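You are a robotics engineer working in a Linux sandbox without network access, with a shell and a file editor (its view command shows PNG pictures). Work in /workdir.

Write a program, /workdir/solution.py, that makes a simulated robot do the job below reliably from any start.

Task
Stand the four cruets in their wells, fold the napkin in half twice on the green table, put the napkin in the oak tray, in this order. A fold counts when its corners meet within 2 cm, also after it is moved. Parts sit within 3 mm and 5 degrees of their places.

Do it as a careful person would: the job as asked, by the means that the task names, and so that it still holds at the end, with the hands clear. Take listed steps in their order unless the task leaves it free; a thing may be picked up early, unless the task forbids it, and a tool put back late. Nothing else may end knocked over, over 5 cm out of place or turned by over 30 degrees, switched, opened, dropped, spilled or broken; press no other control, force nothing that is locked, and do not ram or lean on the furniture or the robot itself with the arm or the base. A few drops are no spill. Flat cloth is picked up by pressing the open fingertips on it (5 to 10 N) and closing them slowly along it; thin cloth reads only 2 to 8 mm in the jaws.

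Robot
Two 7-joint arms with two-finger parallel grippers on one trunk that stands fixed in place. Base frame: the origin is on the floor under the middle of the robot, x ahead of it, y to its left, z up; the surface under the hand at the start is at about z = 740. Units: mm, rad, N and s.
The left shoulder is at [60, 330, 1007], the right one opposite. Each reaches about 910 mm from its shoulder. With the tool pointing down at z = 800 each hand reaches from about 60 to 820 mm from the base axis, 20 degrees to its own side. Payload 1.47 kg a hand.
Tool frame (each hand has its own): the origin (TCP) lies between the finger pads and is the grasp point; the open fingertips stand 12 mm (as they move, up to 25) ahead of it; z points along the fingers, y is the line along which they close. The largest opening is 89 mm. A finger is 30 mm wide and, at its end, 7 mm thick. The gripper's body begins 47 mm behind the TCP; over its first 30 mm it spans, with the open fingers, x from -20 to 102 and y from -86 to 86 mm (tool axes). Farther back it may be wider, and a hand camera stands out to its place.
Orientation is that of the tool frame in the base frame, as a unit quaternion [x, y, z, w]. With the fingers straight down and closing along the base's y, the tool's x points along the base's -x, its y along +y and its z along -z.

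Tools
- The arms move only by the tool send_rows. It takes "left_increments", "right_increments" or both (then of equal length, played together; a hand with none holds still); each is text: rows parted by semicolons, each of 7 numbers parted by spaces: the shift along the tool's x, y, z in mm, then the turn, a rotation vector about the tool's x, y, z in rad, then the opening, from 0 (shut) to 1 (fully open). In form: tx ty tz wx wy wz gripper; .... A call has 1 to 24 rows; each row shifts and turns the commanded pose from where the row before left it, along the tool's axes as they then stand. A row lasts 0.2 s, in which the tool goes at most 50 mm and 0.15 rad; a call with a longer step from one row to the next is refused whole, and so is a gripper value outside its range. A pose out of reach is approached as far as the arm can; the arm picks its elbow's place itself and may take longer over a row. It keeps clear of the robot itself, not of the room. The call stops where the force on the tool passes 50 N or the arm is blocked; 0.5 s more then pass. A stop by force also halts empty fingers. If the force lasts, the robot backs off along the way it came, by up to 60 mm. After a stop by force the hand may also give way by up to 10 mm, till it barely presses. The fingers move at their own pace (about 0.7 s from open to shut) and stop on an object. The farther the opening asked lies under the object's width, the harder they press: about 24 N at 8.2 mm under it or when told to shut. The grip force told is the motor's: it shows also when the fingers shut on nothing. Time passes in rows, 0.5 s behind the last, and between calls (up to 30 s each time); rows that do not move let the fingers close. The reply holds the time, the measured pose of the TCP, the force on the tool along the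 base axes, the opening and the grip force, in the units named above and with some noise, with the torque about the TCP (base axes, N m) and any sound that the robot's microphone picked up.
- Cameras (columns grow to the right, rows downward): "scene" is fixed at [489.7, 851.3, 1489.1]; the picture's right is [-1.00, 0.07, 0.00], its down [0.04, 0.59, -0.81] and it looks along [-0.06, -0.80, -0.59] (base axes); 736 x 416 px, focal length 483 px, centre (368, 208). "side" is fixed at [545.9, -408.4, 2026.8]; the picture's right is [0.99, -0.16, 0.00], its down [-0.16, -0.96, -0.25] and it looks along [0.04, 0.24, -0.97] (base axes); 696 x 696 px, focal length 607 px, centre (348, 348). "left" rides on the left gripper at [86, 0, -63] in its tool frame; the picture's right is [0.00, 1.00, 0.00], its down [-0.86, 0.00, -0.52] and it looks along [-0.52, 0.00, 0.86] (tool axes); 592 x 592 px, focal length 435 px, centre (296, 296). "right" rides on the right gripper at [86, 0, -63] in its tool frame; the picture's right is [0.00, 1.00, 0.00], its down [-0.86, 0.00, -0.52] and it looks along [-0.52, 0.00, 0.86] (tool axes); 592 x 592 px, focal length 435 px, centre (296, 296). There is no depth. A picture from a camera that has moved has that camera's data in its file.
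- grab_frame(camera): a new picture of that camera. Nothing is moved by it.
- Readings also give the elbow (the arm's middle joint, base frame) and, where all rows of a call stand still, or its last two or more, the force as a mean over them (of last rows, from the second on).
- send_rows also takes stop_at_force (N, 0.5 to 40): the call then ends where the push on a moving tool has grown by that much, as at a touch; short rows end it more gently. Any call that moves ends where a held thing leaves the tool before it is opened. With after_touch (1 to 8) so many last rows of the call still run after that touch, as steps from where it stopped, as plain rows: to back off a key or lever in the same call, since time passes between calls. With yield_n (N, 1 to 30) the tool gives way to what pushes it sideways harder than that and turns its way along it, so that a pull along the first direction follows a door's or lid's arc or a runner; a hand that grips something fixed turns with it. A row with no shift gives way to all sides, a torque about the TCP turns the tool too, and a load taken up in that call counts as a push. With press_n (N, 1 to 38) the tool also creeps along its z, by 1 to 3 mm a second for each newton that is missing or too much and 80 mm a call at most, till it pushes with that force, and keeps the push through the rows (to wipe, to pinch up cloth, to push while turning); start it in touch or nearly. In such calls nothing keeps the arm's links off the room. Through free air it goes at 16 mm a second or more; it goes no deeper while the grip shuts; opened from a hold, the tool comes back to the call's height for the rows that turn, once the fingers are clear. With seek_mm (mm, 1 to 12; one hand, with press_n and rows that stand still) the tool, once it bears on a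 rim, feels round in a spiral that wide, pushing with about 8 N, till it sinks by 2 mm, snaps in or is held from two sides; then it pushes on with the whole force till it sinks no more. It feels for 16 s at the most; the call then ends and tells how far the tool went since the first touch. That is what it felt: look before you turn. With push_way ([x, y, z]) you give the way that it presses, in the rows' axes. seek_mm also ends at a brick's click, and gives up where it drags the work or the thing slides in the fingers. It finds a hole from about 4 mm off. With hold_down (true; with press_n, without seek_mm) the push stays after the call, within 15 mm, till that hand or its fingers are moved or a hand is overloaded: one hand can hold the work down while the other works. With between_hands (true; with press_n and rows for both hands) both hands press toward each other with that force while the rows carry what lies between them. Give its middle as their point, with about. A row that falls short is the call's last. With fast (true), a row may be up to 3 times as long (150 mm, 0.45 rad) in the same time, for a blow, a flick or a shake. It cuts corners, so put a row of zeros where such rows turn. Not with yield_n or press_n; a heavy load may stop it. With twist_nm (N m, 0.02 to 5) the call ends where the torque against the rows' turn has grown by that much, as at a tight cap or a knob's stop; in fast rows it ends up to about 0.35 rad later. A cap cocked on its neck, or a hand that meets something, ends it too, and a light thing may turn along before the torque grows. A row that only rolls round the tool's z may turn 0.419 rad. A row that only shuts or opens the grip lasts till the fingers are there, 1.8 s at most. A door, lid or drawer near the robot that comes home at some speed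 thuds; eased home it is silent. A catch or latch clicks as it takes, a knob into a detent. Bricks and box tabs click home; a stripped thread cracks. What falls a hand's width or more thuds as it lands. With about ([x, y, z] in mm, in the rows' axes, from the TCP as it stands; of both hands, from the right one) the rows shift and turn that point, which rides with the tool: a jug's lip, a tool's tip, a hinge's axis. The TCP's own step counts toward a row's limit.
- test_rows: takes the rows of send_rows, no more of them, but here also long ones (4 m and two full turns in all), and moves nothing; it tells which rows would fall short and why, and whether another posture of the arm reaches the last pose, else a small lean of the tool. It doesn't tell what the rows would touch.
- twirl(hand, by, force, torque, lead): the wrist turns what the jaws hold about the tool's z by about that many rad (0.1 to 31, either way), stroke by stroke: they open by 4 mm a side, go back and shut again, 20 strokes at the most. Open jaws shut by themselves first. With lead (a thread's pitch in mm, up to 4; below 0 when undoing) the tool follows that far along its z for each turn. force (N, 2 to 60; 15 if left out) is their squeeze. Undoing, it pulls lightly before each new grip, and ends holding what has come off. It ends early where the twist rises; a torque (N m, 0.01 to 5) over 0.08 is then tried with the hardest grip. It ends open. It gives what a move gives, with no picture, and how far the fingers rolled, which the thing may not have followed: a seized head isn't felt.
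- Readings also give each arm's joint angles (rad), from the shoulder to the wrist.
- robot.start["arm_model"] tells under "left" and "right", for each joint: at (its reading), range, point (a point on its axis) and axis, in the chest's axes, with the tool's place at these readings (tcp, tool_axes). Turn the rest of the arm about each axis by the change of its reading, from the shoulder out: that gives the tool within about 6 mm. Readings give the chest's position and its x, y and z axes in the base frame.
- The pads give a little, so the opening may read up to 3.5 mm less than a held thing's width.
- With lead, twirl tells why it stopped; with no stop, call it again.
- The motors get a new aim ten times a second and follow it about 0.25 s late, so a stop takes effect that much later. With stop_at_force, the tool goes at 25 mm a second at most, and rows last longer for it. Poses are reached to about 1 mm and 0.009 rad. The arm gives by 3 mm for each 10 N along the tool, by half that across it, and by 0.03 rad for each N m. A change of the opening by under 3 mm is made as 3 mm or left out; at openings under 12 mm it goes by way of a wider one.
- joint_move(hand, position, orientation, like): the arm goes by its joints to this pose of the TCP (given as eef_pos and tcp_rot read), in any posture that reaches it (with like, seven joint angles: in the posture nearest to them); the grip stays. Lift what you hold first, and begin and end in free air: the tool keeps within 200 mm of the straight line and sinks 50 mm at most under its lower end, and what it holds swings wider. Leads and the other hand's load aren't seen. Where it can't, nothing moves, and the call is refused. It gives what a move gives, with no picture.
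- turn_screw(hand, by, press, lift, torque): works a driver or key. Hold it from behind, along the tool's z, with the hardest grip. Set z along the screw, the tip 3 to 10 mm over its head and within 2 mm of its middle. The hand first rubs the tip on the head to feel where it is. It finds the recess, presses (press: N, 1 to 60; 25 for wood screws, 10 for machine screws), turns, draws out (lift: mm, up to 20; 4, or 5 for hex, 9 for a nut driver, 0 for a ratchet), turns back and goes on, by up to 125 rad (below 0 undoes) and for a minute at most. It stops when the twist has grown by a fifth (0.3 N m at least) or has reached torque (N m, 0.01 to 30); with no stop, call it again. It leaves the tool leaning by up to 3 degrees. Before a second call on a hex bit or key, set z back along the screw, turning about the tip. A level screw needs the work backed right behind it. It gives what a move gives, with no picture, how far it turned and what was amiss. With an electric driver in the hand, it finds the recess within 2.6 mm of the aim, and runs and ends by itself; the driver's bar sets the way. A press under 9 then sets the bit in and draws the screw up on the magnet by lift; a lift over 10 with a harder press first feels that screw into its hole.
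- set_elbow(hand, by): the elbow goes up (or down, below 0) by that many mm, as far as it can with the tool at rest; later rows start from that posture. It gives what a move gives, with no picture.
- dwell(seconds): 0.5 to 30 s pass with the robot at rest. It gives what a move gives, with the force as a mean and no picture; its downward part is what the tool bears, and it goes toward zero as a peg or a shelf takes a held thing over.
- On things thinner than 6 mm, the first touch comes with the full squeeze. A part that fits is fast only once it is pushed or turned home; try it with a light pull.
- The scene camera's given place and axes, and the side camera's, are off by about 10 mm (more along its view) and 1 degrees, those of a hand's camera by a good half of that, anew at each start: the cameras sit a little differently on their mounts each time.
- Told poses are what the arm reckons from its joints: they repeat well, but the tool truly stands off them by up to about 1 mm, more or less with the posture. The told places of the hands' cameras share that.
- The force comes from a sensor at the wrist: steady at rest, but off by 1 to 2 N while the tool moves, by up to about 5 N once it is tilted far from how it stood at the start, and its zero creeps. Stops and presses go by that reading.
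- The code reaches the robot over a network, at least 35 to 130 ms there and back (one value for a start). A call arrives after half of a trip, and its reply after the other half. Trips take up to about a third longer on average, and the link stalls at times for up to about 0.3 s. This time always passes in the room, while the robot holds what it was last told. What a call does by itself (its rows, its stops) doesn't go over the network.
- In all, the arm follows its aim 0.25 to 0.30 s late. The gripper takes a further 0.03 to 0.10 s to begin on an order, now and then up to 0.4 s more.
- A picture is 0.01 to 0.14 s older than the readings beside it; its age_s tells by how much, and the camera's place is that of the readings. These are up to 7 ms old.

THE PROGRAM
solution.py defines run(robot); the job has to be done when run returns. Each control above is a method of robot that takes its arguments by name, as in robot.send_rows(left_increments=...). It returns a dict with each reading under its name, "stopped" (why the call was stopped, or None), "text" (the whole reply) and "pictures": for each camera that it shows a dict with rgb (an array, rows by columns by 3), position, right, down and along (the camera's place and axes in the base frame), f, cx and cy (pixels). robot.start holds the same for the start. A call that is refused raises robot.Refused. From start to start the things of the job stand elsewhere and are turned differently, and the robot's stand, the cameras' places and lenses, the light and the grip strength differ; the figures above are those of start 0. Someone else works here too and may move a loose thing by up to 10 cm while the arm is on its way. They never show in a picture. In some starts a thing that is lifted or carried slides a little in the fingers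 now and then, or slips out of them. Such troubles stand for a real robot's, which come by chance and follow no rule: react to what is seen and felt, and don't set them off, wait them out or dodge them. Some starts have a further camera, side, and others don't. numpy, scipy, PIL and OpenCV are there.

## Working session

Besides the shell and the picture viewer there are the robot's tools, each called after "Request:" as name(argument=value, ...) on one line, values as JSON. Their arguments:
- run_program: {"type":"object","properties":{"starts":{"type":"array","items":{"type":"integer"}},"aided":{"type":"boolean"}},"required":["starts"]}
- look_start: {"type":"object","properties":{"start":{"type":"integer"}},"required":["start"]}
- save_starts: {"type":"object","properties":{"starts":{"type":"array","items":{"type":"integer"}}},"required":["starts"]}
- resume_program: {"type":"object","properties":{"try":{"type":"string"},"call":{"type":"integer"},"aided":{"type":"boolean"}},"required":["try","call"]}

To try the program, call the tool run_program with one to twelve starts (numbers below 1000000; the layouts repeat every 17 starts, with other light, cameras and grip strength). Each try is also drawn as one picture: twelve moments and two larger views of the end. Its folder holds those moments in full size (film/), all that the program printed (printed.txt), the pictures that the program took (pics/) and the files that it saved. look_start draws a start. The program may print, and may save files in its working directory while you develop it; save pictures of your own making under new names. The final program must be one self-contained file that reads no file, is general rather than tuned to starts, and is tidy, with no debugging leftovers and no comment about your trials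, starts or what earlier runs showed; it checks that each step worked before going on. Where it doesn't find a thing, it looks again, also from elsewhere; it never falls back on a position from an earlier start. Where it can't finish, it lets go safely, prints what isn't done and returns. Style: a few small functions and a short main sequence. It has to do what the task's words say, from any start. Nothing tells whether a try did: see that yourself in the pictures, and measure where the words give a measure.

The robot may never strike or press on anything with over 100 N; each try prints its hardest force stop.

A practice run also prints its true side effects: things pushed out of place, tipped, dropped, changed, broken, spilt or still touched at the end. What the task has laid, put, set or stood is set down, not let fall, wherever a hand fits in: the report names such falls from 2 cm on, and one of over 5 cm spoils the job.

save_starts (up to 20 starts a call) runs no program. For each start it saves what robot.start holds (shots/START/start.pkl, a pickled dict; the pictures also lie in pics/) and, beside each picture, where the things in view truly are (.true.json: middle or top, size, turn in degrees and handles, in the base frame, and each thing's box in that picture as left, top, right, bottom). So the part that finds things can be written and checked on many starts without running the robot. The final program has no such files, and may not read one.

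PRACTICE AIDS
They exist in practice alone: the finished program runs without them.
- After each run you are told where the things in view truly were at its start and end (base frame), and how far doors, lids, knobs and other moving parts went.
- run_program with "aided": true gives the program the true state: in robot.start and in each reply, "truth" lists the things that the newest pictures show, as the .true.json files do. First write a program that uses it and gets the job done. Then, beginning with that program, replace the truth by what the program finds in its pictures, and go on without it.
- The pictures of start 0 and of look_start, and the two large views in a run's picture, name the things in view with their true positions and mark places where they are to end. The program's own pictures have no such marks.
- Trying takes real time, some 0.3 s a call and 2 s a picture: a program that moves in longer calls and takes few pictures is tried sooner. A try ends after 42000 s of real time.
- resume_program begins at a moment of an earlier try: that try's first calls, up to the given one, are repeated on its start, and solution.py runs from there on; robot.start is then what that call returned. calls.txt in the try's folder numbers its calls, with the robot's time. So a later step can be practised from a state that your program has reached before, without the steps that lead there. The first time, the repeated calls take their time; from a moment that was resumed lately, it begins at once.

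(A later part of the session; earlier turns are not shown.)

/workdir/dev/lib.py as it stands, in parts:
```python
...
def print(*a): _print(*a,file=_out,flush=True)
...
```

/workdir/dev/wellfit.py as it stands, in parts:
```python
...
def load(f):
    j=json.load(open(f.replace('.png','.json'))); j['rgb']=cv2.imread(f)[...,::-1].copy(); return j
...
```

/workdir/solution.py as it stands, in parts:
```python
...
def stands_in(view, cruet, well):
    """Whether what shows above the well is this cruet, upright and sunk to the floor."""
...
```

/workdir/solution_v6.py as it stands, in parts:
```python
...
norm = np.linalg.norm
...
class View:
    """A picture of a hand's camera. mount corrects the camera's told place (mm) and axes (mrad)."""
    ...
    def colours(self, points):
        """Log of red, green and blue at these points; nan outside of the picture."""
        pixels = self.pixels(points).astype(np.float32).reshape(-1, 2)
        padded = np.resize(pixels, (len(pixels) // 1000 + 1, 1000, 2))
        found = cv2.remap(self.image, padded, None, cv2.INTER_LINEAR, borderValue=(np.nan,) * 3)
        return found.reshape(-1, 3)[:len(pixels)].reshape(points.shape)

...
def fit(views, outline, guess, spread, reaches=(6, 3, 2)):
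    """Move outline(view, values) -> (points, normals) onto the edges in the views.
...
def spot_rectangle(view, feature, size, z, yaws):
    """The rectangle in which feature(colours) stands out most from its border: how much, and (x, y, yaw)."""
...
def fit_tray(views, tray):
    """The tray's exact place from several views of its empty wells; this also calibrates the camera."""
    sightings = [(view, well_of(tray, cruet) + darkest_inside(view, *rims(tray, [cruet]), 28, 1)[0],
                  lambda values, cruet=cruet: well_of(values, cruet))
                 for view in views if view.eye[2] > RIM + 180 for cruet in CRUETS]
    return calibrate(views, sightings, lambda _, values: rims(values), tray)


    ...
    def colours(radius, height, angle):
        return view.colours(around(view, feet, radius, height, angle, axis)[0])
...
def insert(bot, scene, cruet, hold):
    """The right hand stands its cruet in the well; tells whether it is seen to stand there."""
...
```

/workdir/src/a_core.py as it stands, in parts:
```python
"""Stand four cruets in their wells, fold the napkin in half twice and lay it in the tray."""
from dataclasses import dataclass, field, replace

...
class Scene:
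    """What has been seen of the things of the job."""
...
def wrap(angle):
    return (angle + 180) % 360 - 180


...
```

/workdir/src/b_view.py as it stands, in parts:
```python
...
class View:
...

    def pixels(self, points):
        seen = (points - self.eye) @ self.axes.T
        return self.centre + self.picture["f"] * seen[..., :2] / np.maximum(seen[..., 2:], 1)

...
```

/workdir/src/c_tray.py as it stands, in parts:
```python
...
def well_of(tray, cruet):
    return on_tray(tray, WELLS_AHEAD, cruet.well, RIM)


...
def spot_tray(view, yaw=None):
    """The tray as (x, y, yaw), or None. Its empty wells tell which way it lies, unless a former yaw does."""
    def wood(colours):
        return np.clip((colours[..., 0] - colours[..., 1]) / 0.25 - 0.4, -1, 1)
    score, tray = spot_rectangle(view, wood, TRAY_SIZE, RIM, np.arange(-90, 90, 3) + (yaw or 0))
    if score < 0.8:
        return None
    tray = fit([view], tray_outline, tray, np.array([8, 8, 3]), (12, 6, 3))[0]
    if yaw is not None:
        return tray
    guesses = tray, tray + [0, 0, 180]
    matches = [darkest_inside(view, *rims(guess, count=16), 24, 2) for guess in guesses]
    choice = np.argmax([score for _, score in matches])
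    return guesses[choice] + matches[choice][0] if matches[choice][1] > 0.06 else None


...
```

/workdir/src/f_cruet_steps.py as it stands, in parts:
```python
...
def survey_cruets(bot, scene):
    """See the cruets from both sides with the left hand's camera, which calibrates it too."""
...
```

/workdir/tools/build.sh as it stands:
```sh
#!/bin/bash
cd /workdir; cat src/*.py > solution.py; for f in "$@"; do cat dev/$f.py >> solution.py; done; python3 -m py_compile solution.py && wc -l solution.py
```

View /tmp/o254.png

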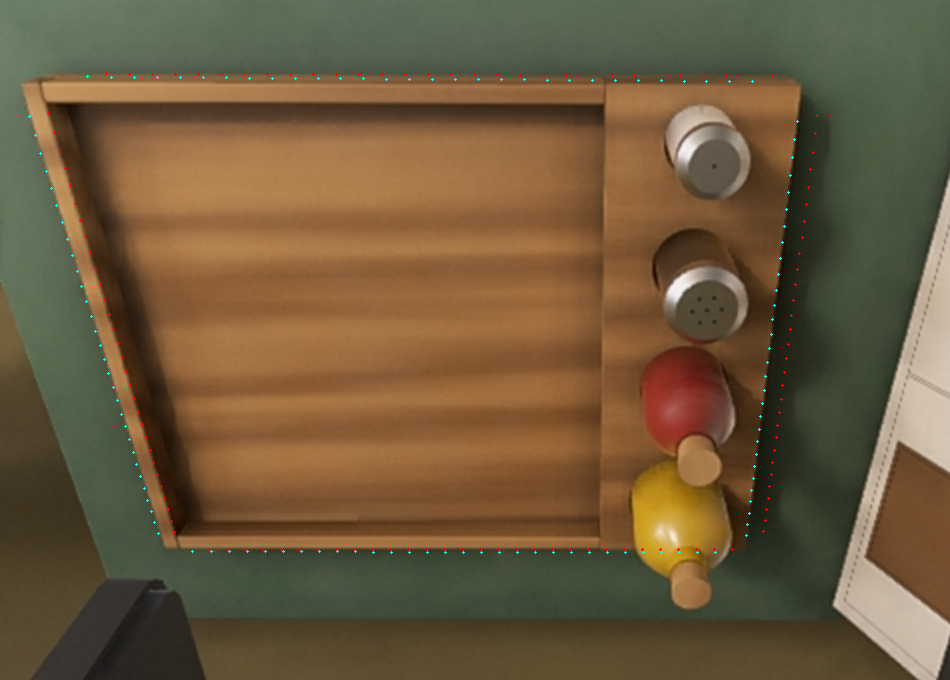

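```bash
cd /workdir && cat > /tmp/chk3.py <<'E'
import sys, json, glob, os, pickle, copy, numpy as np
sys.path.insert(0,'/workdir')
from PIL import Image
import solution_v6 as S
from multiprocessing import Pool
np.set_printoptions(precision=1, suppress=True, linewidth=160)
res=pickle.load(open('/tmp/trayfits.pkl','rb'))
def wood(colours): return np.clip((colours[..., 0] - colours[..., 1]) / 0.25 - 0.4, -1, 1)
def one(a):
    f,tray,mount=a
    j=json.load(open(f[:-4]+'.json')); j['rgb']=np.array(Image.open(f).convert('RGB'))
    v=S.View(j,mount)
    score,g=S.spot_rectangle(v,wood,S.TRAY_SIZE,S.RIM,np.arange(-12,13,3)+tray[2])
    h=copy.copy(v); h.image=v.image-v.image.mean(axis=-1,keepdims=True)
    sp=np.array([8,8,3])
    out=[g,S.fit([v],S.tray_outline,g,sp,(12,6,3))[0],S.fit([h],S.tray_outline,g,sp,(12,6,3))[0]]
    out.append(S.fit([v],S.tray_outline,out[2],sp,(3,))[0])
    # from spoiled first guesses
    rng=np.random.default_rng(0); worst=[]
    for vv in (v,h):
        worst.append(max(np.linalg.norm((S.fit([vv],S.tray_outline,g+[dx,dy,0],sp,(12,6,3))[0]-tray)[:2]) for dx,dy in ((4,0),(-4,0),(0,4),(0,-4))))
    return [np.linalg.norm((o-tray)[:2]) for o in out]+worst+[abs(out[1][2]-tray[2]),abs(out[2][2]-tray[2])]
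if __name__=='__main__':
    jobs=[(f,r[0],r[1]) for d,r in res if r for f,t in r[2]]
    with Pool(2) as p: e=np.array(p.map(one,jobs))
    for i,n in enumerate(['guess','colour','hue','hue+colour','colour spoiled','hue spoiled','yaw colour','yaw hue']):
        print(f'{n:15}',np.percentile(e[:,i],[50,90,95,99,100]), (e[:,i]>6).sum())
    for j,r in zip(jobs,e):
        if r[1]>5 or r[2]>5: print(j[0][-32:],r)
E
OMP_NUM_THREADS=1 timeout 560 python3 /tmp/chk3.py
```

```text
guess           [2.6 4.4 4.8 6.1 6.7] 2
colour          [0.8 1.7 2.9 6.  9. ] 2
hue             [1.3 2.3 2.7 4.  4.7] 0
hue+colour      [0.8 1.7 2.2 3.9 4.5] 0
colour spoiled  [1.1 8.1 8.7 9.3 9.6] 24
hue spoiled     [1.5 2.8 3.5 5.2 9.1] 1
yaw colour      [0.1 0.1 0.2 0.5 0.6] 0
yaw hue         [0.1 0.3 0.4 0.7 0.8] 0
045_start3574/pics/238_right.png [2.3 7.9 0.7 0.2 7.9 1.5 0.  0. ]
079_start3652/pics/254_right.png [5.5 9.  2.2 1.9 9.  9.1 0.2 0.1]
```

```bash
cd /workdir && cp -r src src_bak_079 && python3 - <<'E'
import re
def sub(path, old, new):
    s=open(path).read(); assert s.count(old)==1,(path,old); open(path,'w').write(s.replace(old,new))
sub('src/a_core.py','from dataclasses import','from copy import copy\nfrom dataclasses import')
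sub('src/b_view.py','''    def pixels(self, points):
''','''    def hues(self):
        """The same view without its brightness, so that shadows make no edges in it."""
        view = copy(self)
        view.image = self.image - self.image.mean(axis=-1, keepdims=True)
        return view

    def pixels(self, points):
''')
sub('src/c_tray.py','''    tray = fit([view], tray_outline, tray, np.array([8, 8, 3]), (12, 6, 3))[0]
''','''    for shown, reaches in ((view.hues(), (12, 6, 3)), (view, (3,))):
        tray = fit([shown], tray_outline, tray, np.array([8, 8, 3]), reaches)[0]
''')
E
tools/build.sh && cp solution.py solution_v7.py && diff solution_v6.py solution_v7.py; cat > /tmp/chk4.py <<'E'
import sys, json, glob, pickle, numpy as np
sys.path.insert(0,'/workdir')
from PIL import Image
import solution_v6 as A, solution_v7 as B
from multiprocessing import Pool
np.set_printoptions(precision=1, suppress=True, linewidth=160)
res=[x for x in pickle.load(open('/tmp/trayfits.pkl','rb')) if x[1]]
def load(f):
    j=json.load(open(f[:-4]+'.json')); j['rgb']=np.array(Image.open(f).convert('RGB')); return j
def one(x):
    d,(tray,mount,later)=x
    j=load(sorted(glob.glob(d+'/pics/*_right.png'))[1])
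    a=A.spot_tray(A.View(j,np.zeros(6))); b=B.spot_tray(B.View(j,np.zeros(6)))
    v=B.View(load(later[0][0]),mount); t=B.spot_tray(v,tray[2])
    va=A.View(load(later[0][0]),mount)
    return [np.linalg.norm((a-b)[:2]) if b is not None else 99, abs(B.wrap(a[2]-b[2])) if b is not None else 99,
            sum(A.stands_in(va,c,A.well_of(later[0][1],c)) for c in A.CRUETS), sum(B.stands_in(v,c,B.well_of(t,c)) for c in B.CRUETS)]
if __name__=='__main__':
    with Pool(2) as p: e=np.array(p.map(one,res))
    print(len(e),'first look old vs new: max shift',e[:,0].max().round(1),'max yaw',e[:,1].max().round(1))
    print('all four accepted from above: old',(e[:,2]==4).sum(),'new',(e[:,3]==4).sum())
E
OMP_NUM_THREADS=1 timeout 560 python3 /tmp/chk4.py
```

```text
1231 solution.py
1a2
> from copy import copy
240a242,247
>     def hues(self):
>         """The same view without its brightness, so that shadows make no edges in it."""
>         view = copy(self)
>         view.image = self.image - self.image.mean(axis=-1, keepdims=True)
>         return view
> 
368c375,376
<     tray = fit([view], tray_outline, tray, np.array([8, 8, 3]), (12, 6, 3))[0]
---
>     for shown, reaches in ((view.hues(), (12, 6, 3)), (view, (3,))):
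>         tray = fit([shown], tray_outline, tray, np.array([8, 8, 3]), reaches)[0]
55 first look old vs new: max shift 12.0 max yaw 4.1
all four accepted from above: old 53 new 55
```

```bash
cd /workdir && cat > /tmp/chk5.py <<'E'
import sys, json, glob, pickle, numpy as np
sys.path.insert(0,'/workdir')
from PIL import Image
import solution_v6 as A, solution_v7 as B
from multiprocessing import Pool
np.set_printoptions(precision=1, suppress=True, linewidth=160)
res=[x for x in pickle.load(open('/tmp/trayfits.pkl','rb')) if x[1]]
def load(f):
    j=json.load(open(f[:-4]+'.json')); j['rgb']=np.array(Image.open(f).convert('RGB')); return j
def one(x):
    d,(tray,mount,later)=x
    fs=sorted(glob.glob(d+'/pics/*_right.png')); j=load(fs[1])
    a=A.spot_tray(A.View(j,np.zeros(6))); b=B.spot_tray(B.View(j,np.zeros(6)))
    m=np.zeros(6); fine=B.fit_tray([B.View(load(f),m) for f in fs[2:8]],b)
    err=lambda t:[np.linalg.norm((t-tray)[:2]),abs(B.wrap(t[2]-tray[2]))]
    return err(a)+err(b)+(err(fine) if fine is not None else [99,99])+[np.linalg.norm((a-b)[:2]),abs(B.wrap(a[2]-b[2]))]
if __name__=='__main__':
    with Pool(2) as p: e=np.array(p.map(one,res))
    for i,n in enumerate(['old mm','old deg','new mm','new deg','fine from new mm','fine from new deg']): print(f'{n:18}',np.percentile(e[:,i],[50,90,100]))
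    for x,r in zip(res,e):
        if r[6]>4 or r[7]>1.5: print(x[0][-13:],r)
E
OMP_NUM_THREADS=1 timeout 570 python3 /tmp/chk5.py
```

```text
old mm             [ 6.7 10.3 12.3]
old deg            [0.4 1.  2.8]
new mm             [ 6.9 10.9 12.1]
new deg            [0.3 1.  3.2]
fine from new mm   [0.  0.  0.1]
fine from new deg  [0.  0.  0.1]
045_start3576 [10.2  1.6  8.2  0.2  0.   0.   5.   1.9]
051_start3604 [6.6 1.6 2.7 0.2 0.  0.  4.2 1.8]
051_start3606 [4.6 0.8 6.8 0.5 0.  0.  4.  1.3]
051_start3615 [ 7.   0.9 10.3  3.2  0.   0.  12.   4.1]
073_start3635 [6.8 2.8 1.2 0.  0.  0.  6.7 2.8]
079_start3649 [10.8  0.4 12.1  2.1  0.   0.   2.6  1.6]
079_start3650 [ 7.   1.2 11.1  0.9  0.   0.   4.4  2.1]
```

Request:
run_program(starts=[3657,3658,3659,3660,3661,3662,3663,3664,3665,3666,3667,3668], aided=false)

```text
start 3657: the program ran to its end; ended at 457 s after 328 calls; force stops 0; side effects: none; picture: runs/080_start3657/film.png
truly, at the start (base frame, mm): salt shaker middle [296.0, 328.0, 771.0], turned -48.0 degrees; pepper shaker middle [296.0, 390.0, 773.0], turned -177.0 degrees; vinegar cruet middle [480.0, 376.0, 785.0], turned 64.0 degrees; oil cruet middle [706.0, 302.0, 785.0], turned 84.0 degrees; napkin middle [445.0, 82.0, 741.0], its own corners [[636.0, -60.0, 741.0], [586.0, 272.0, 741.0], [254.0, 222.0, 741.0], [300.0, -106.0, 741.0]], 100% lying open; green table top [595.0, 17.0, 740.0], turned 90.0 degrees; oak tray top [374.0, -280.0, 748.0], turned 90.0 degrees; oak tray middle [410.0, -280.0, 752.0], turned -90.0 degrees; tray leaflet middle [816.0, -183.0, 873.0], turned -99.0 degrees
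truly, at the end (base frame, mm): salt shaker middle [530.0, -181.0, 779.0], turned -88.0 degrees; pepper shaker middle [530.0, -236.0, 781.0], turned 127.0 degrees; vinegar cruet middle [530.0, -297.0, 793.0], turned 37.0 degrees; oil cruet middle [531.0, -366.0, 793.0], turned 56.0 degrees; napkin middle [373.0, -277.0, 750.0], its own corners [[296.0, -194.0, 750.0], [294.0, -194.0, 751.0], [293.0, -194.0, 752.0], [296.0, -197.0, 749.0]], 26% lying open; green table top [595.0, 17.0, 740.0], turned 90.0 degrees; oak tray top [374.0, -280.0, 748.0], turned 90.0 degrees; oak tray middle [410.0, -279.0, 752.0], turned -90.0 degrees; tray leaflet middle [816.0, -183.0, 873.0], turned -99.0 degrees
The cruets stand in their wells and the folded napkin lies in the tray.

start 3658: the program ran to its end; ended at 475 s after 311 calls; force stops 0; side effects: none; picture: runs/080_start3658/film.png
truly, at the start (base frame, mm): salt shaker middle [350.0, 285.0, 771.0], turned 160.0 degrees; pepper shaker middle [638.0, 226.0, 773.0], turned -82.0 degrees; vinegar cruet middle [701.0, 211.0, 785.0], turned -20.0 degrees; oil cruet middle [471.0, 261.0, 785.0], turned -67.0 degrees; napkin middle [494.0, -27.0, 741.0], its own corners [[690.0, -162.0, 741.0], [627.0, 168.0, 741.0], [298.0, 106.0, 741.0], [356.0, -219.0, 741.0]], 100% lying open; green table top [695.0, -83.0, 740.0], turned 90.0 degrees; oak tray top [474.0, -380.0, 748.0], turned 90.0 degrees; oak tray middle [510.0, -380.0, 752.0], turned -90.0 degrees
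truly, at the end (base frame, mm): salt shaker middle [630.0, -283.0, 779.0], turned 155.0 degrees; pepper shaker middle [630.0, -336.0, 781.0], turned -99.0 degrees; vinegar cruet middle [631.0, -397.0, 793.0], turned -36.0 degrees; oil cruet middle [630.0, -467.0, 793.0], turned -79.0 degrees; napkin middle [474.0, -378.0, 750.0], its own corners [[399.0, -293.0, 749.0], [399.0, -293.0, 750.0], [398.0, -293.0, 751.0], [395.0, -301.0, 749.0]], 26% lying open; green table top [695.0, -83.0, 740.0], turned 90.0 degrees; oak tray top [474.0, -380.0, 748.0], turned 90.0 degrees; oak tray middle [510.0, -380.0, 752.0], turned -90.0 degrees; tray leaflet middle [867.0, -306.0, 873.0], turned -92.0 degrees
The cruets stand in their wells and the folded napkin lies in the tray.

start 3659: the program ran to its end; ended at 437 s after 305 calls; force stops 0; side effects: none; picture: runs/080_start3659/film.png
truly, at the start (base frame, mm): salt shaker middle [575.0, 254.0, 771.0], turned 114.0 degrees; pepper shaker middle [456.0, 369.0, 773.0], turned 58.0 degrees; vinegar cruet middle [427.0, 229.0, 785.0], turned -125.0 degrees; oil cruet middle [605.0, 356.0, 785.0], turned -62.0 degrees; napkin middle [563.0, 6.0, 741.0], its own corners [[766.0, -120.0, 741.0], [689.0, 205.0, 741.0], [362.0, 130.0, 741.0], [435.0, -193.0, 741.0]], 100% lying open; green table top [745.0, -33.0, 740.0], turned 90.0 degrees; oak tray top [524.0, -330.0, 748.0], turned 90.0 degrees; oak tray middle [560.0, -330.0, 752.0], turned -90.0 degrees
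truly, at the end (base frame, mm): salt shaker middle [680.0, -231.0, 779.0], turned 102.0 degrees; pepper shaker middle [680.0, -288.0, 781.0], turned 29.0 degrees; vinegar cruet middle [679.0, -348.0, 793.0], turned -121.0 degrees; oil cruet middle [681.0, -416.0, 793.0], turned -79.0 degrees; napkin middle [524.0, -329.0, 750.0], its own corners [[446.0, -247.0, 750.0], [444.0, -249.0, 750.0], [443.0, -247.0, 751.0], [446.0, -251.0, 749.0]], 25% lying open; green table top [745.0, -33.0, 740.0], turned 90.0 degrees; oak tray top [524.0, -330.0, 748.0], turned 90.0 degrees; oak tray middle [560.0, -330.0, 752.0], turned -90.0 degrees; tray leaflet middle [968.0, -187.0, 873.0], turned -73.0 degrees
The cruets stand in their wells and the folded napkin lies in the tray.

start 3660: the program ran to its end; ended at 379 s after 265 calls; force stops 0; side effects: none; picture: runs/080_start3660/film.png
truly, at the start (base frame, mm): salt shaker middle [573.0, 268.0, 771.0], turned 22.0 degrees; pepper shaker middle [443.0, 366.0, 773.0], turned 58.0 degrees; vinegar cruet middle [382.0, 187.0, 785.0], turned 175.0 degrees; oil cruet middle [310.0, 232.0, 785.0], turned -35.0 degrees; napkin middle [445.0, -18.0, 741.0], its own corners [[636.0, -160.0, 741.0], [586.0, 173.0, 741.0], [254.0, 122.0, 741.0], [300.0, -205.0, 741.0]], 100% lying open; green table top [595.0, -83.0, 740.0], turned 90.0 degrees; oak tray top [374.0, -380.0, 748.0], turned 90.0 degrees; oak tray middle [410.0, -380.0, 752.0], turned -90.0 degrees
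truly, at the end (base frame, mm): salt shaker middle [530.0, -282.0, 779.0], turned -2.0 degrees; pepper shaker middle [529.0, -338.0, 781.0], turned 29.0 degrees; vinegar cruet middle [530.0, -398.0, 793.0], turned 147.0 degrees; oil cruet middle [530.0, -466.0, 793.0], turned -31.0 degrees; napkin middle [374.0, -380.0, 750.0], its own corners [[298.0, -297.0, 750.0], [296.0, -297.0, 751.0], [293.0, -297.0, 752.0], [299.0, -298.0, 749.0]], 25% lying open; green table top [595.0, -83.0, 740.0], turned 90.0 degrees; oak tray top [374.0, -380.0, 748.0], turned 90.0 degrees; oak tray middle [410.0, -380.0, 752.0], turned -90.0 degrees; tray leaflet middle [770.0, -246.0, 873.0], turned -98.0 degrees
The cruets stand in their wells and the folded napkin lies in the tray.

start 3661: the program ran to its end; ended at 432 s after 311 calls; force stops 0; side effects: none; picture: runs/080_start3661/film.png
truly, at the start (base frame, mm): salt shaker middle [663.0, 227.0, 771.0], turned 57.0 degrees; pepper shaker middle [487.0, 255.0, 773.0], turned 172.0 degrees; vinegar cruet middle [361.0, 366.0, 785.0], turned -7.0 degrees; oil cruet middle [251.0, 401.0, 785.0], turned -129.0 degrees; napkin middle [408.0, 55.0, 741.0], its own corners [[592.0, -96.0, 741.0], [558.0, 238.0, 741.0], [224.0, 204.0, 741.0], [254.0, -125.0, 741.0]], 100% lying open; green table top [595.0, -33.0, 740.0], turned 90.0 degrees; oak tray top [374.0, -330.0, 748.0], turned 90.0 degrees; oak tray middle [410.0, -330.0, 752.0], turned -90.0 degrees; tray leaflet middle [780.0, -297.0, 873.0], turned -95.0 degrees
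truly, at the end (base frame, mm): salt shaker middle [530.0, -232.0, 779.0], turned 27.0 degrees; pepper shaker middle [530.0, -287.0, 781.0], turned 148.0 degrees; vinegar cruet middle [530.0, -348.0, 793.0], turned -52.0 degrees; oil cruet middle [529.0, -416.0, 793.0], turned 170.0 degrees; napkin middle [376.0, -328.0, 750.0], its own corners [[300.0, -244.0, 749.0], [298.0, -244.0, 750.0], [297.0, -243.0, 751.0], [299.0, -248.0, 749.0]], 26% lying open; green table top [595.0, -33.0, 740.0], turned 90.0 degrees; oak tray top [374.0, -330.0, 748.0], turned 90.0 degrees; oak tray middle [410.0, -330.0, 752.0], turned -90.0 degrees; tray leaflet middle [780.0, -297.0, 873.0], turned -95.0 degrees
The cruets stand in their wells and the folded napkin lies in the tray.

start 3662: the program ran to its end; ended at 475 s after 319 calls; force stops 0; side effects: none; picture: runs/080_start3662/film.png
truly, at the start (base frame, mm): salt shaker middle [503.0, 254.0, 771.0], turned 40.0 degrees; pepper shaker middle [486.0, 147.0, 773.0], turned 158.0 degrees; vinegar cruet middle [672.0, 227.0, 785.0], turned -104.0 degrees; oil cruet middle [411.0, 114.0, 785.0], turned 61.0 degrees; napkin middle [595.0, -68.0, 741.0], its own corners [[786.0, -210.0, 741.0], [736.0, 123.0, 741.0], [404.0, 72.0, 741.0], [450.0, -255.0, 741.0]], 100% lying open; green table top [745.0, -133.0, 740.0], turned 90.0 degrees; oak tray top [524.0, -430.0, 748.0], turned 90.0 degrees; oak tray middle [560.0, -430.0, 752.0], turned -90.0 degrees
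truly, at the end (base frame, mm): salt shaker middle [681.0, -333.0, 779.0], turned 37.0 degrees; pepper shaker middle [680.0, -388.0, 781.0], turned -165.0 degrees; vinegar cruet middle [681.0, -449.0, 793.0], turned -107.0 degrees; oil cruet middle [680.0, -517.0, 793.0], turned -56.0 degrees; napkin middle [524.0, -427.0, 750.0], its own corners [[445.0, -346.0, 750.0], [442.0, -346.0, 751.0], [441.0, -346.0, 752.0], [445.0, -349.0, 749.0]], 26% lying open; green table top [745.0, -133.0, 740.0], turned 90.0 degrees; oak tray top [524.0, -430.0, 748.0], turned 90.0 degrees; oak tray middle [560.0, -430.0, 752.0], turned -90.0 degrees; tray leaflet middle [917.0, -282.0, 873.0], turned -94.0 degrees
The cruets stand in their wells and the folded napkin lies in the tray.

start 3663: the program ran to its end; ended at 446 s after 305 calls; force stops 0; side effects: none; picture: runs/080_start3663/film.png
truly, at the start (base frame, mm): salt shaker middle [315.0, 330.0, 771.0], turned -113.0 degrees; pepper shaker middle [484.0, 406.0, 773.0], turned 5.0 degrees; vinegar cruet middle [437.0, 273.0, 785.0], turned 61.0 degrees; oil cruet middle [549.0, 379.0, 785.0], turned -164.0 degrees; napkin middle [428.0, 4.0, 741.0], its own corners [[613.0, -146.0, 741.0], [577.0, 188.0, 741.0], [243.0, 152.0, 741.0], [275.0, -177.0, 741.0]], 100% lying open; green table top [595.0, -33.0, 740.0], turned 90.0 degrees; oak tray top [374.0, -330.0, 748.0], turned 90.0 degrees; oak tray middle [410.0, -330.0, 752.0], turned -90.0 degrees; tray leaflet middle [802.0, -276.0, 873.0], turned -79.0 degrees
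truly, at the end (base frame, mm): salt shaker middle [531.0, -234.0, 779.0], turned -94.0 degrees; pepper shaker middle [531.0, -290.0, 781.0], turned 14.0 degrees; vinegar cruet middle [530.0, -350.0, 793.0], turned 50.0 degrees; oil cruet middle [530.0, -418.0, 793.0], turned 159.0 degrees; napkin middle [374.0, -328.0, 750.0], its own corners [[297.0, -245.0, 749.0], [294.0, -245.0, 750.0], [293.0, -246.0, 751.0], [295.0, -251.0, 749.0]], 26% lying open; green table top [595.0, -33.0, 740.0], turned 90.0 degrees; oak tray top [374.0, -330.0, 748.0], turned 90.0 degrees; oak tray middle [410.0, -330.0, 752.0], turned -90.0 degrees; tray leaflet middle [802.0, -276.0, 873.0], turned -79.0 degrees
The cruets stand in their wells and the folded napkin lies in the tray.

start 3664: the program ran to its end; ended at 456 s after 313 calls; force stops 0; side effects: none; picture: runs/080_start3664/film.png
truly, at the start (base frame, mm): salt shaker middle [593.0, 268.0, 771.0], turned 112.0 degrees; pepper shaker middle [343.0, 316.0, 773.0], turned -168.0 degrees; vinegar cruet middle [490.0, 387.0, 785.0], turned 1.0 degrees; oil cruet middle [766.0, 340.0, 785.0], turned -51.0 degrees; napkin middle [447.0, 63.0, 741.0], its own corners [[642.0, -74.0, 741.0], [583.0, 257.0, 741.0], [253.0, 198.0, 741.0], [307.0, -129.0, 741.0]], 100% lying open; green table top [645.0, -33.0, 740.0], turned 90.0 degrees; oak tray top [424.0, -330.0, 748.0], turned 90.0 degrees; oak tray middle [460.0, -330.0, 752.0], turned -90.0 degrees; tray leaflet middle [850.0, -193.0, 873.0], turned -98.0 degrees
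truly, at the end (base frame, mm): salt shaker middle [579.0, -232.0, 779.0], turned 103.0 degrees; pepper shaker middle [579.0, -287.0, 781.0], turned -144.0 degrees; vinegar cruet middle [580.0, -348.0, 793.0], turned -27.0 degrees; oil cruet middle [579.0, -416.0, 793.0], turned -72.0 degrees; napkin middle [424.0, -329.0, 750.0], its own corners [[346.0, -247.0, 750.0], [344.0, -247.0, 751.0], [343.0, -247.0, 752.0], [346.0, -251.0, 749.0]], 26% lying open; green table top [645.0, -33.0, 740.0], turned 90.0 degrees; oak tray top [424.0, -330.0, 748.0], turned 90.0 degrees; oak tray middle [460.0, -330.0, 752.0], turned -90.0 degrees; tray leaflet middle [850.0, -193.0, 873.0], turned -98.0 degrees
The cruets stand in their wells and the folded napkin lies in the tray.

start 3665: the program ran to its end; ended at 394 s after 256 calls; force stops 0; side effects: none; picture: runs/080_start3665/film.png
truly, at the start (base frame, mm): salt shaker middle [468.0, 98.0, 772.0], turned -145.0 degrees; pepper shaker middle [372.0, 79.0, 774.0], turned -16.0 degrees; vinegar cruet middle [440.0, 207.0, 785.0], turned 92.0 degrees; oil cruet middle [516.0, 232.0, 785.0], turned -21.0 degrees; napkin middle [410.0, -77.0, 742.0], its own corners [[610.0, -204.0, 741.0], [540.0, 114.0, 741.0], [213.0, 50.0, 741.0], [278.0, -273.0, 741.0]], 98% lying open; green table top [595.0, -183.0, 740.0], turned 90.0 degrees; oak tray top [374.0, -480.0, 748.0], turned 90.0 degrees; oak tray middle [410.0, -480.0, 752.0], turned -90.0 degrees
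truly, at the end (base frame, mm): salt shaker middle [531.0, -383.0, 779.0], turned -101.0 degrees; pepper shaker middle [531.0, -439.0, 781.0], turned -14.0 degrees; vinegar cruet middle [531.0, -498.0, 793.0], turned 11.0 degrees; oil cruet middle [529.0, -567.0, 793.0], turned -44.0 degrees; napkin middle [374.0, -478.0, 750.0], its own corners [[297.0, -396.0, 750.0], [295.0, -396.0, 751.0], [294.0, -395.0, 752.0], [298.0, -398.0, 749.0]], 26% lying open; green table top [595.0, -183.0, 740.0], turned 90.0 degrees; oak tray top [374.0, -480.0, 748.0], turned 90.0 degrees; oak tray middle [410.0, -480.0, 752.0], turned -90.0 degrees; tray leaflet middle [811.0, -372.0, 873.0], turned -99.0 degrees
The cruets stand in their wells and the folded napkin lies in the tray.

start 3666: the program ran to its end; ended at 453 s after 311 calls; force stops 0; side effects: none; picture: runs/080_start3666/film.png
truly, at the start (base frame, mm): salt shaker middle [424.0, 228.0, 771.0], turned 151.0 degrees; pepper shaker middle [724.0, 218.0, 773.0], turned 13.0 degrees; vinegar cruet middle [520.0, 232.0, 785.0], turned 95.0 degrees; oil cruet middle [714.0, 292.0, 785.0], turned -131.0 degrees; napkin middle [518.0, 11.0, 741.0], its own corners [[707.0, -134.0, 741.0], [661.0, 199.0, 741.0], [329.0, 154.0, 741.0], [370.0, -175.0, 741.0]], 100% lying open; green table top [695.0, -33.0, 740.0], turned 90.0 degrees; oak tray top [474.0, -330.0, 748.0], turned 90.0 degrees; oak tray middle [510.0, -330.0, 752.0], turned -90.0 degrees
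truly, at the end (base frame, mm): salt shaker middle [630.0, -232.0, 779.0], turned -155.0 degrees; pepper shaker middle [630.0, -288.0, 781.0], turned -1.0 degrees; vinegar cruet middle [630.0, -349.0, 793.0], turned 81.0 degrees; oil cruet middle [630.0, -416.0, 793.0], turned -150.0 degrees; napkin middle [476.0, -327.0, 750.0], its own corners [[400.0, -243.0, 750.0], [397.0, -243.0, 750.0], [398.0, -242.0, 751.0], [400.0, -247.0, 749.0]], 27% lying open; green table top [695.0, -33.0, 740.0], turned 90.0 degrees; oak tray top [474.0, -330.0, 748.0], turned 90.0 degrees; oak tray middle [510.0, -330.0, 752.0], turned -90.0 degrees; tray leaflet middle [928.0, -227.0, 873.0], turned -94.0 degrees
The cruets stand in their wells and the folded napkin lies in the tray.

start 3667: the program ran to its end; ended at 776 s after 416 calls; force stops 0; side effects: tt vinegar on the floor; tt pepper broken; picture: runs/080_start3667/film.png
truly, at the start (base frame, mm): salt shaker middle [403.0, 198.0, 771.0], turned -10.0 degrees; pepper shaker middle [772.0, 210.0, 773.0], turned -160.0 degrees; vinegar cruet middle [435.0, 279.0, 785.0], turned -93.0 degrees; oil cruet middle [553.0, 280.0, 785.0], turned 90.0 degrees; napkin middle [595.0, -18.0, 741.0], its own corners [[786.0, -160.0, 741.0], [736.0, 173.0, 741.0], [404.0, 122.0, 741.0], [450.0, -205.0, 741.0]], 100% lying open; green table top [745.0, -83.0, 740.0], turned 90.0 degrees; oak tray top [524.0, -380.0, 748.0], turned 90.0 degrees; oak tray middle [560.0, -380.0, 752.0], turned -90.0 degrees
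truly, at the end (base frame, mm): salt shaker middle [680.0, -282.0, 779.0], turned -15.0 degrees; pepper shaker middle [-8104.0, 13849.0, -59967.0], turned -151.0 degrees; vinegar cruet middle [801.0, 392.0, 21.0], turned 157.0 degrees; oil cruet middle [681.0, -467.0, 793.0], turned 77.0 degrees; napkin middle [595.0, -18.0, 741.0], its own corners [[786.0, -160.0, 741.0], [736.0, 173.0, 741.0], [404.0, 122.0, 741.0], [450.0, -205.0, 741.0]], 100% lying open; green table top [745.0, -83.0, 740.0], turned 90.0 degrees; oak tray top [524.0, -380.0, 748.0], turned 90.0 degrees; oak tray middle [560.0, -380.0, 752.0], turned -90.0 degrees; tray leaflet middle [935.0, -325.0, 873.0], turned -95.0 degrees
Stopped: not in their wells: pepper shaker, vinegar cruet. Not done: stand the cruets in their wells; fold the napkin in half; fold it in half again; put it in the tray.

start 3668: the program ran to its end; ended at 365 s after 264 calls; force stops 0; side effects: none; picture: runs/080_start3668/film.png
truly, at the start (base frame, mm): salt shaker middle [390.0, 163.0, 771.0], turned -85.0 degrees; pepper shaker middle [387.0, 339.0, 773.0], turned -53.0 degrees; vinegar cruet middle [342.0, 250.0, 785.0], turned -61.0 degrees; oil cruet middle [699.0, 331.0, 785.0], turned 25.0 degrees; napkin middle [417.0, -29.0, 741.0], its own corners [[605.0, -175.0, 741.0], [562.0, 158.0, 741.0], [229.0, 115.0, 741.0], [268.0, -213.0, 741.0]], 100% lying open; green table top [595.0, -83.0, 740.0], turned 90.0 degrees; oak tray top [374.0, -380.0, 748.0], turned 90.0 degrees; oak tray middle [410.0, -380.0, 752.0], turned -90.0 degrees
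truly, at the end (base frame, mm): salt shaker middle [530.0, -283.0, 779.0], turned -79.0 degrees; pepper shaker middle [530.0, -339.0, 781.0], turned -99.0 degrees; vinegar cruet middle [529.0, -399.0, 793.0], turned -65.0 degrees; oil cruet middle [529.0, -467.0, 793.0], turned 12.0 degrees; napkin middle [379.0, -380.0, 751.0], its own corners [[308.0, -290.0, 749.0], [307.0, -290.0, 750.0], [306.0, -290.0, 751.0], [304.0, -300.0, 749.0]], 26% lying open; green table top [595.0, -83.0, 740.0], turned 90.0 degrees; oak tray top [374.0, -380.0, 748.0], turned 90.0 degrees; oak tray middle [410.0, -380.0, 752.0], turned -90.0 degrees; tray leaflet middle [771.0, -316.0, 873.0], turned -97.0 degrees
The cruets stand in their wells and the folded napkin lies in the tray.
```

View /workdir/runs/080_start3667/film.png

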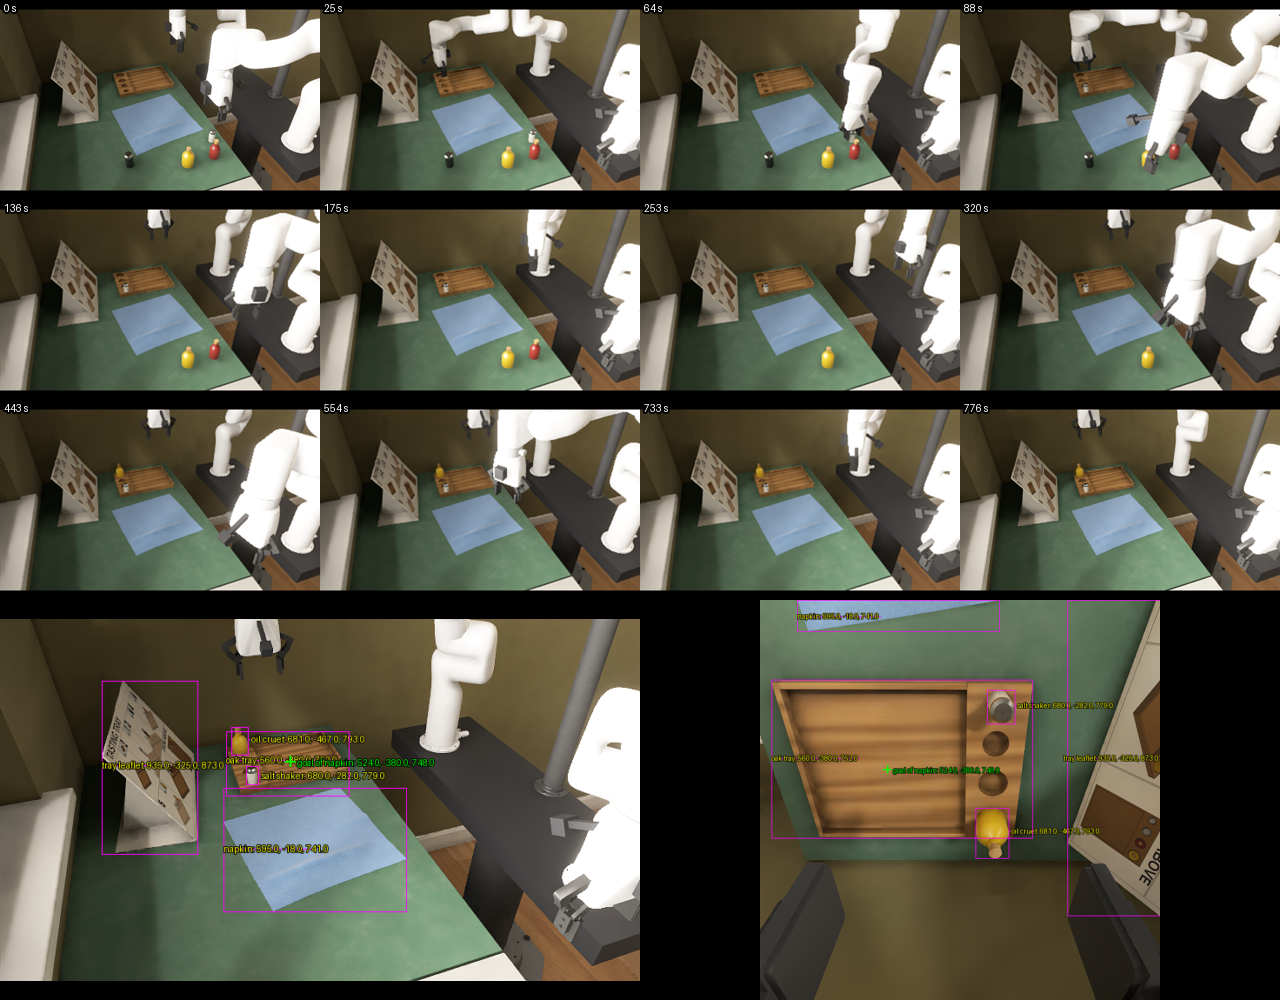

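```bash
cd /workdir/runs/080_start3667 && python3 - <<'E'
from PIL import Image, ImageDraw
import glob,os
fs=[f for f in sorted(glob.glob('pics/*.png')) if 25<=int(os.path.basename(f)[:3])]
print(len(fs))
fs=fs[:54]
S=176;C=9
im=Image.new('RGB',(S*C,S*((len(fs)+C-1)//C)))
for i,f in enumerate(fs):
    t=Image.open(f).convert('RGB').resize((S,S),Image.LANCZOS)
    ImageDraw.Draw(t).text((3,3),os.path.basename(f)[:5],fill=(255,255,0))
    im.paste(t,(S*(i%C),S*(i//C)))
im.save('/tmp/m3667.png')
E
awk '$2>40 && $2<230 {printf "%s:%s:%s ", $1,$2,substr($4,1,4)}' calls.txt | fold -w 200
```

```text
110
33:41.7:join 34:44.0:join 35:44.1:grab 36:52.3:join 37:55.1:join 38:56.4:join 39:57.7:join 40:59.1:join 41:60.1:send 42:60.1:grab 43:61.2:send 44:64.3:send 45:64.4:grab 46:65.2:send 47:66.6:send 48:66
.7:grab 49:67.6:send 50:67.7:grab 51:68.5:send 52:72.2:send 53:72.3:grab 54:73.7:send 55:74.8:join 56:76.0:join 57:77.5:send 58:77.6:grab 59:78.8:send 60:79.6:send 61:82.7:send 62:83.7:send 63:85.1:se
nd 64:85.8:send 65:85.9:grab 66:87.9:join 67:89.9:join 68:91.0:send 69:91.1:grab 70:91.9:send 71:95.3:send 72:95.3:grab 73:96.2:send 74:97.5:send 75:97.6:grab 76:98.6:send 77:98.9:grab 78:99.8:send 79
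:103.6:send 80:103.7:grab 81:105.5:send 82:106.7:send 83:108.6:send 84:110.4:join 85:112.3:join 86:114.7:join 87:116.1:join 88:117.8:send 89:117.9:grab 90:119.6:send 91:123.0:join 92:123.3:grab 93:128
.1:join 94:128.1:grab 95:131.5:join 96:132.9:join 97:134.1:join 98:135.6:join 99:137.6:join 100:137.7:grab 101:140.5:join 102:143.9:join 103:144.0:grab 104:148.8:join 105:151.6:join 106:151.7:grab 107
:156.7:join 108:156.8:grab 109:161.9:join 110:164.9:join 111:170.0:join 112:170.0:grab 113:174.6:join 114:174.7:grab 115:176.9:join 116:177.9:join 117:179.3:join 118:181.3:join 119:182.7:join 120:182.
7:grab 121:190.0:join 122:190.0:grab 123:195.4:join 124:198.7:join 125:200.8:join 126:200.9:grab 127:202.9:join 128:203.0:grab 129:213.7:join 130:215.7:join 131:217.5:join 132:218.4:send 133:218.5:gra
b 134:219.3:send 135:222.5:send 136:222.6:grab 137:223.4:send 138:225.3:send 139:225.3:grab 140:226.2:send 141:226.2:grab 142:227.1:send 143:228.8:send 144:228.9:grab 
```

View /tmp/m3667.png

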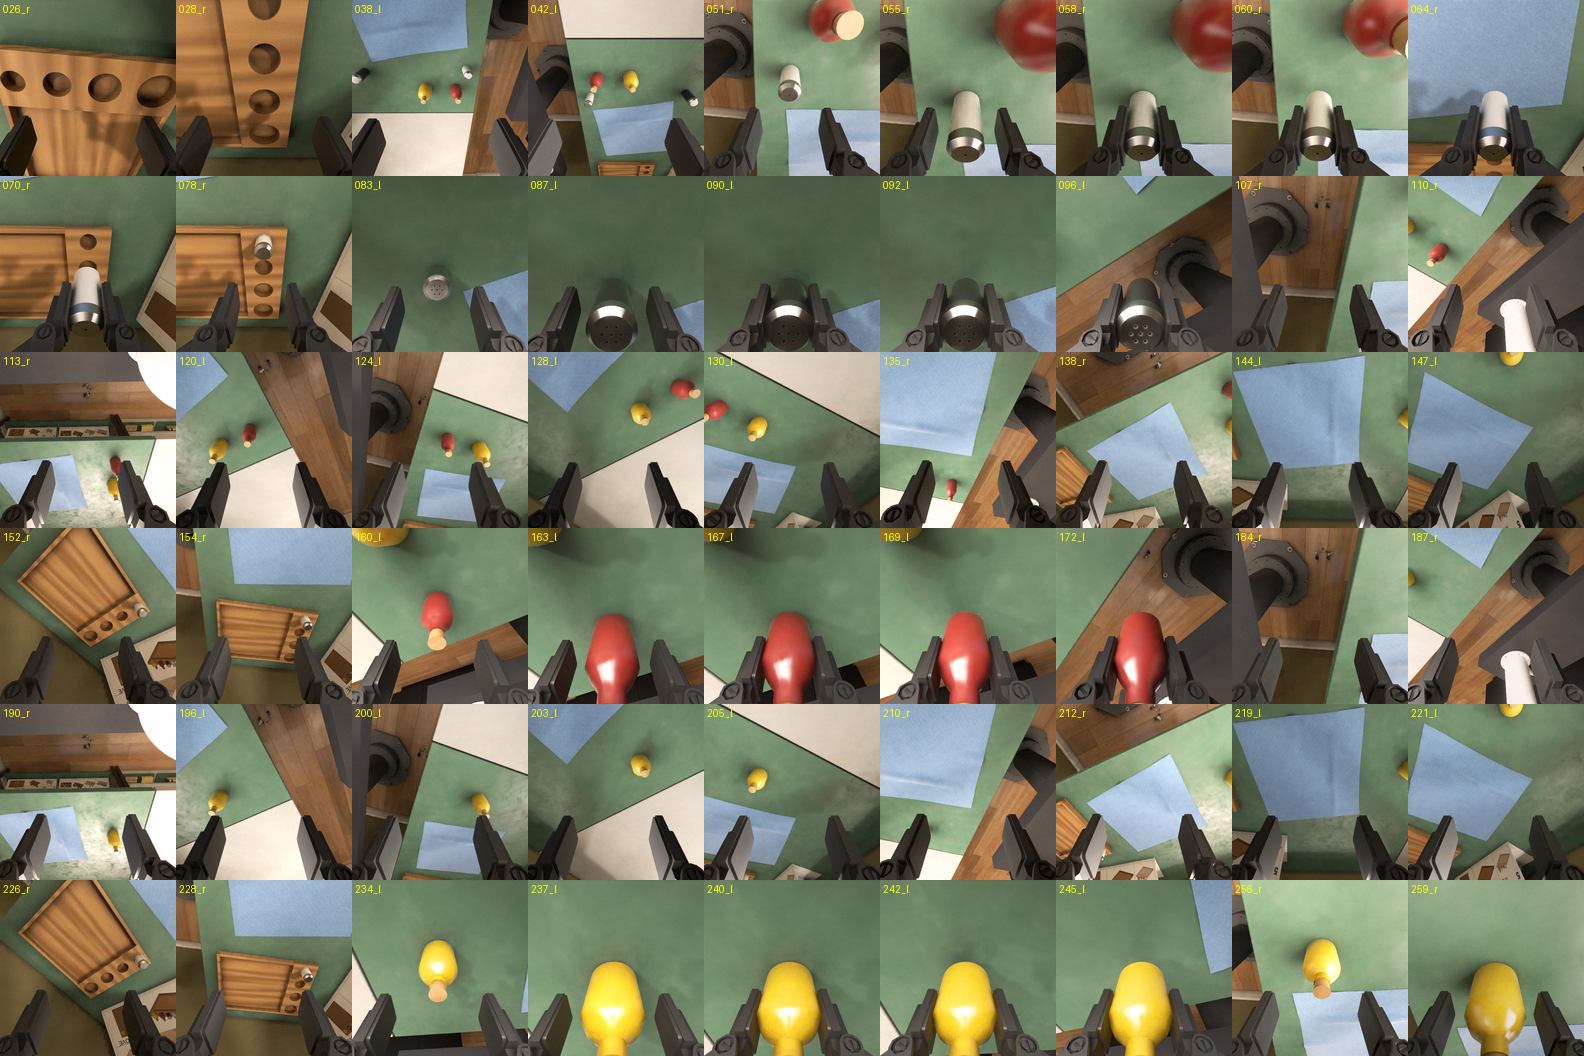

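```bash
cd /workdir && python3 - <<'E'
import json,glob
seen={}
for f in sorted(glob.glob('shots/*/pics/*scene.true.json')+glob.glob('shots/*/*scene.true.json')):
    s=int(f.split('/')[1]); L=s%17
    if L in seen: continue
    j=json.load(open(f)); seen[L]=j
print(len(seen)); j=seen[0]
print(json.dumps(j)[:1500])
E
cat > /tmp/relay0.py <<'E'
import sys, json, glob, pickle, numpy as np
sys.path.insert(0,'/workdir')
from PIL import Image
import solution_v7 as S
from multiprocessing import Pool
def load(f):
    j=json.load(open(f[:-4]+'.json')); j['rgb']=np.array(Image.open(f).convert('RGB')); return j
class B:
    def __init__(s,fs): s.fs=list(fs); s.m=np.zeros(6)
    def look_from(s,*a): return S.View(load(s.fs.pop(0)),s.m)
def one(d):
    try:
        sc=S.Scene(); sc.tray=S.spot_tray(S.View(load(sorted(glob.glob(d+'/pics/*_right.png'))[1]),np.zeros(6)))
        fs=sorted(glob.glob(d+'/pics/*_left.png'))[1:3]; b=B(fs)
        S.survey_cruets(b,sc)
        return d,sc.tray,{c.name:f for c,f in sc.feet.items()},fs[0],b.m
    except Exception as e: return None
if __name__=='__main__':
    ds=[d for d in sorted(glob.glob('/workdir/runs/0[4-8]*_start3*')) if len(glob.glob(d+'/pics/*_right.png'))>25 and int(d.split('start')[1])>=3570 and not any(k in d for k in ('074_','075_','076_','077_','078_'))]
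    with Pool(2) as p: res=[r for r in p.map(one,ds) if r]
    pickle.dump(res,open('/tmp/surveys.pkl','wb')); print(len(ds),len(res))
E
OMP_NUM_THREADS=1 timeout 570 python3 /tmp/relay0.py
```

```text
17
{"time_s": 0.0, "things": [{"name": "salt shaker", "centre": [670.0, 241.0, 771.0], "size": [28.0, 28.0, 62.0], "yaw": 95.0, "tilt": 0, "foot_top_z": [740.0, 802.0], "box": [235, 315, 254, 347]}, {"name": "pepper shaker", "centre": [401.0, 217.0, 773.0], "size": [34.0, 34.0, 66.0], "yaw": 11.0, "tilt": 0, "foot_top_z": [740.0, 806.0], "box": [378, 297, 397, 331]}, {"name": "vinegar cruet", "centre": [487.0, 240.0, 785.0], "size": [41.0, 41.0, 91.0], "yaw": -128.0, "tilt": 0, "foot_top_z": [740.0, 831.0], "box": [332, 300, 354, 345]}, {"name": "oil cruet", "centre": [587.0, 194.0, 785.0], "size": [48.0, 48.0, 91.0], "yaw": 138.0, "tilt": 0, "foot_top_z": [740.0, 831.0], "box": [278, 285, 304, 329]}, {"name": "napkin", "centre": [531.0, -85.0, 741.0], "corners": [[339.0, 54.0, 741.0], [387.0, -273.0, 741.0], [723.0, -226.0, 741.0], [671.0, 106.0, 741.0]], "top_z": 752.0, "own_corners": [[723.0, -226.0, 741.0], [671.0, 106.0, 741.0], [339.0, 54.0, 741.0], [387.0, -273.0, 741.0]], "lies_open": 1.0, "box": [251, 188, 407, 290]}, {"name": "green table", "top": [695.0, -133.0, 740.0], "size": [963.0, 780.0], "yaw": 90.0}, {"name": "oak tray", "top": [474.0, -430.0, 748.0], "size": [222.0, 230.0], "yaw": 90.0}, {"name": "oak tray", "centre": [510.0, -430.0, 752.0], "size": [240.0, 320.0, 24.0], "yaw": -90.0, "tilt": 0, "foot_top_z": [740.0, 764.0], "box": [272, 135, 378, 183]}]}
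67 67
```

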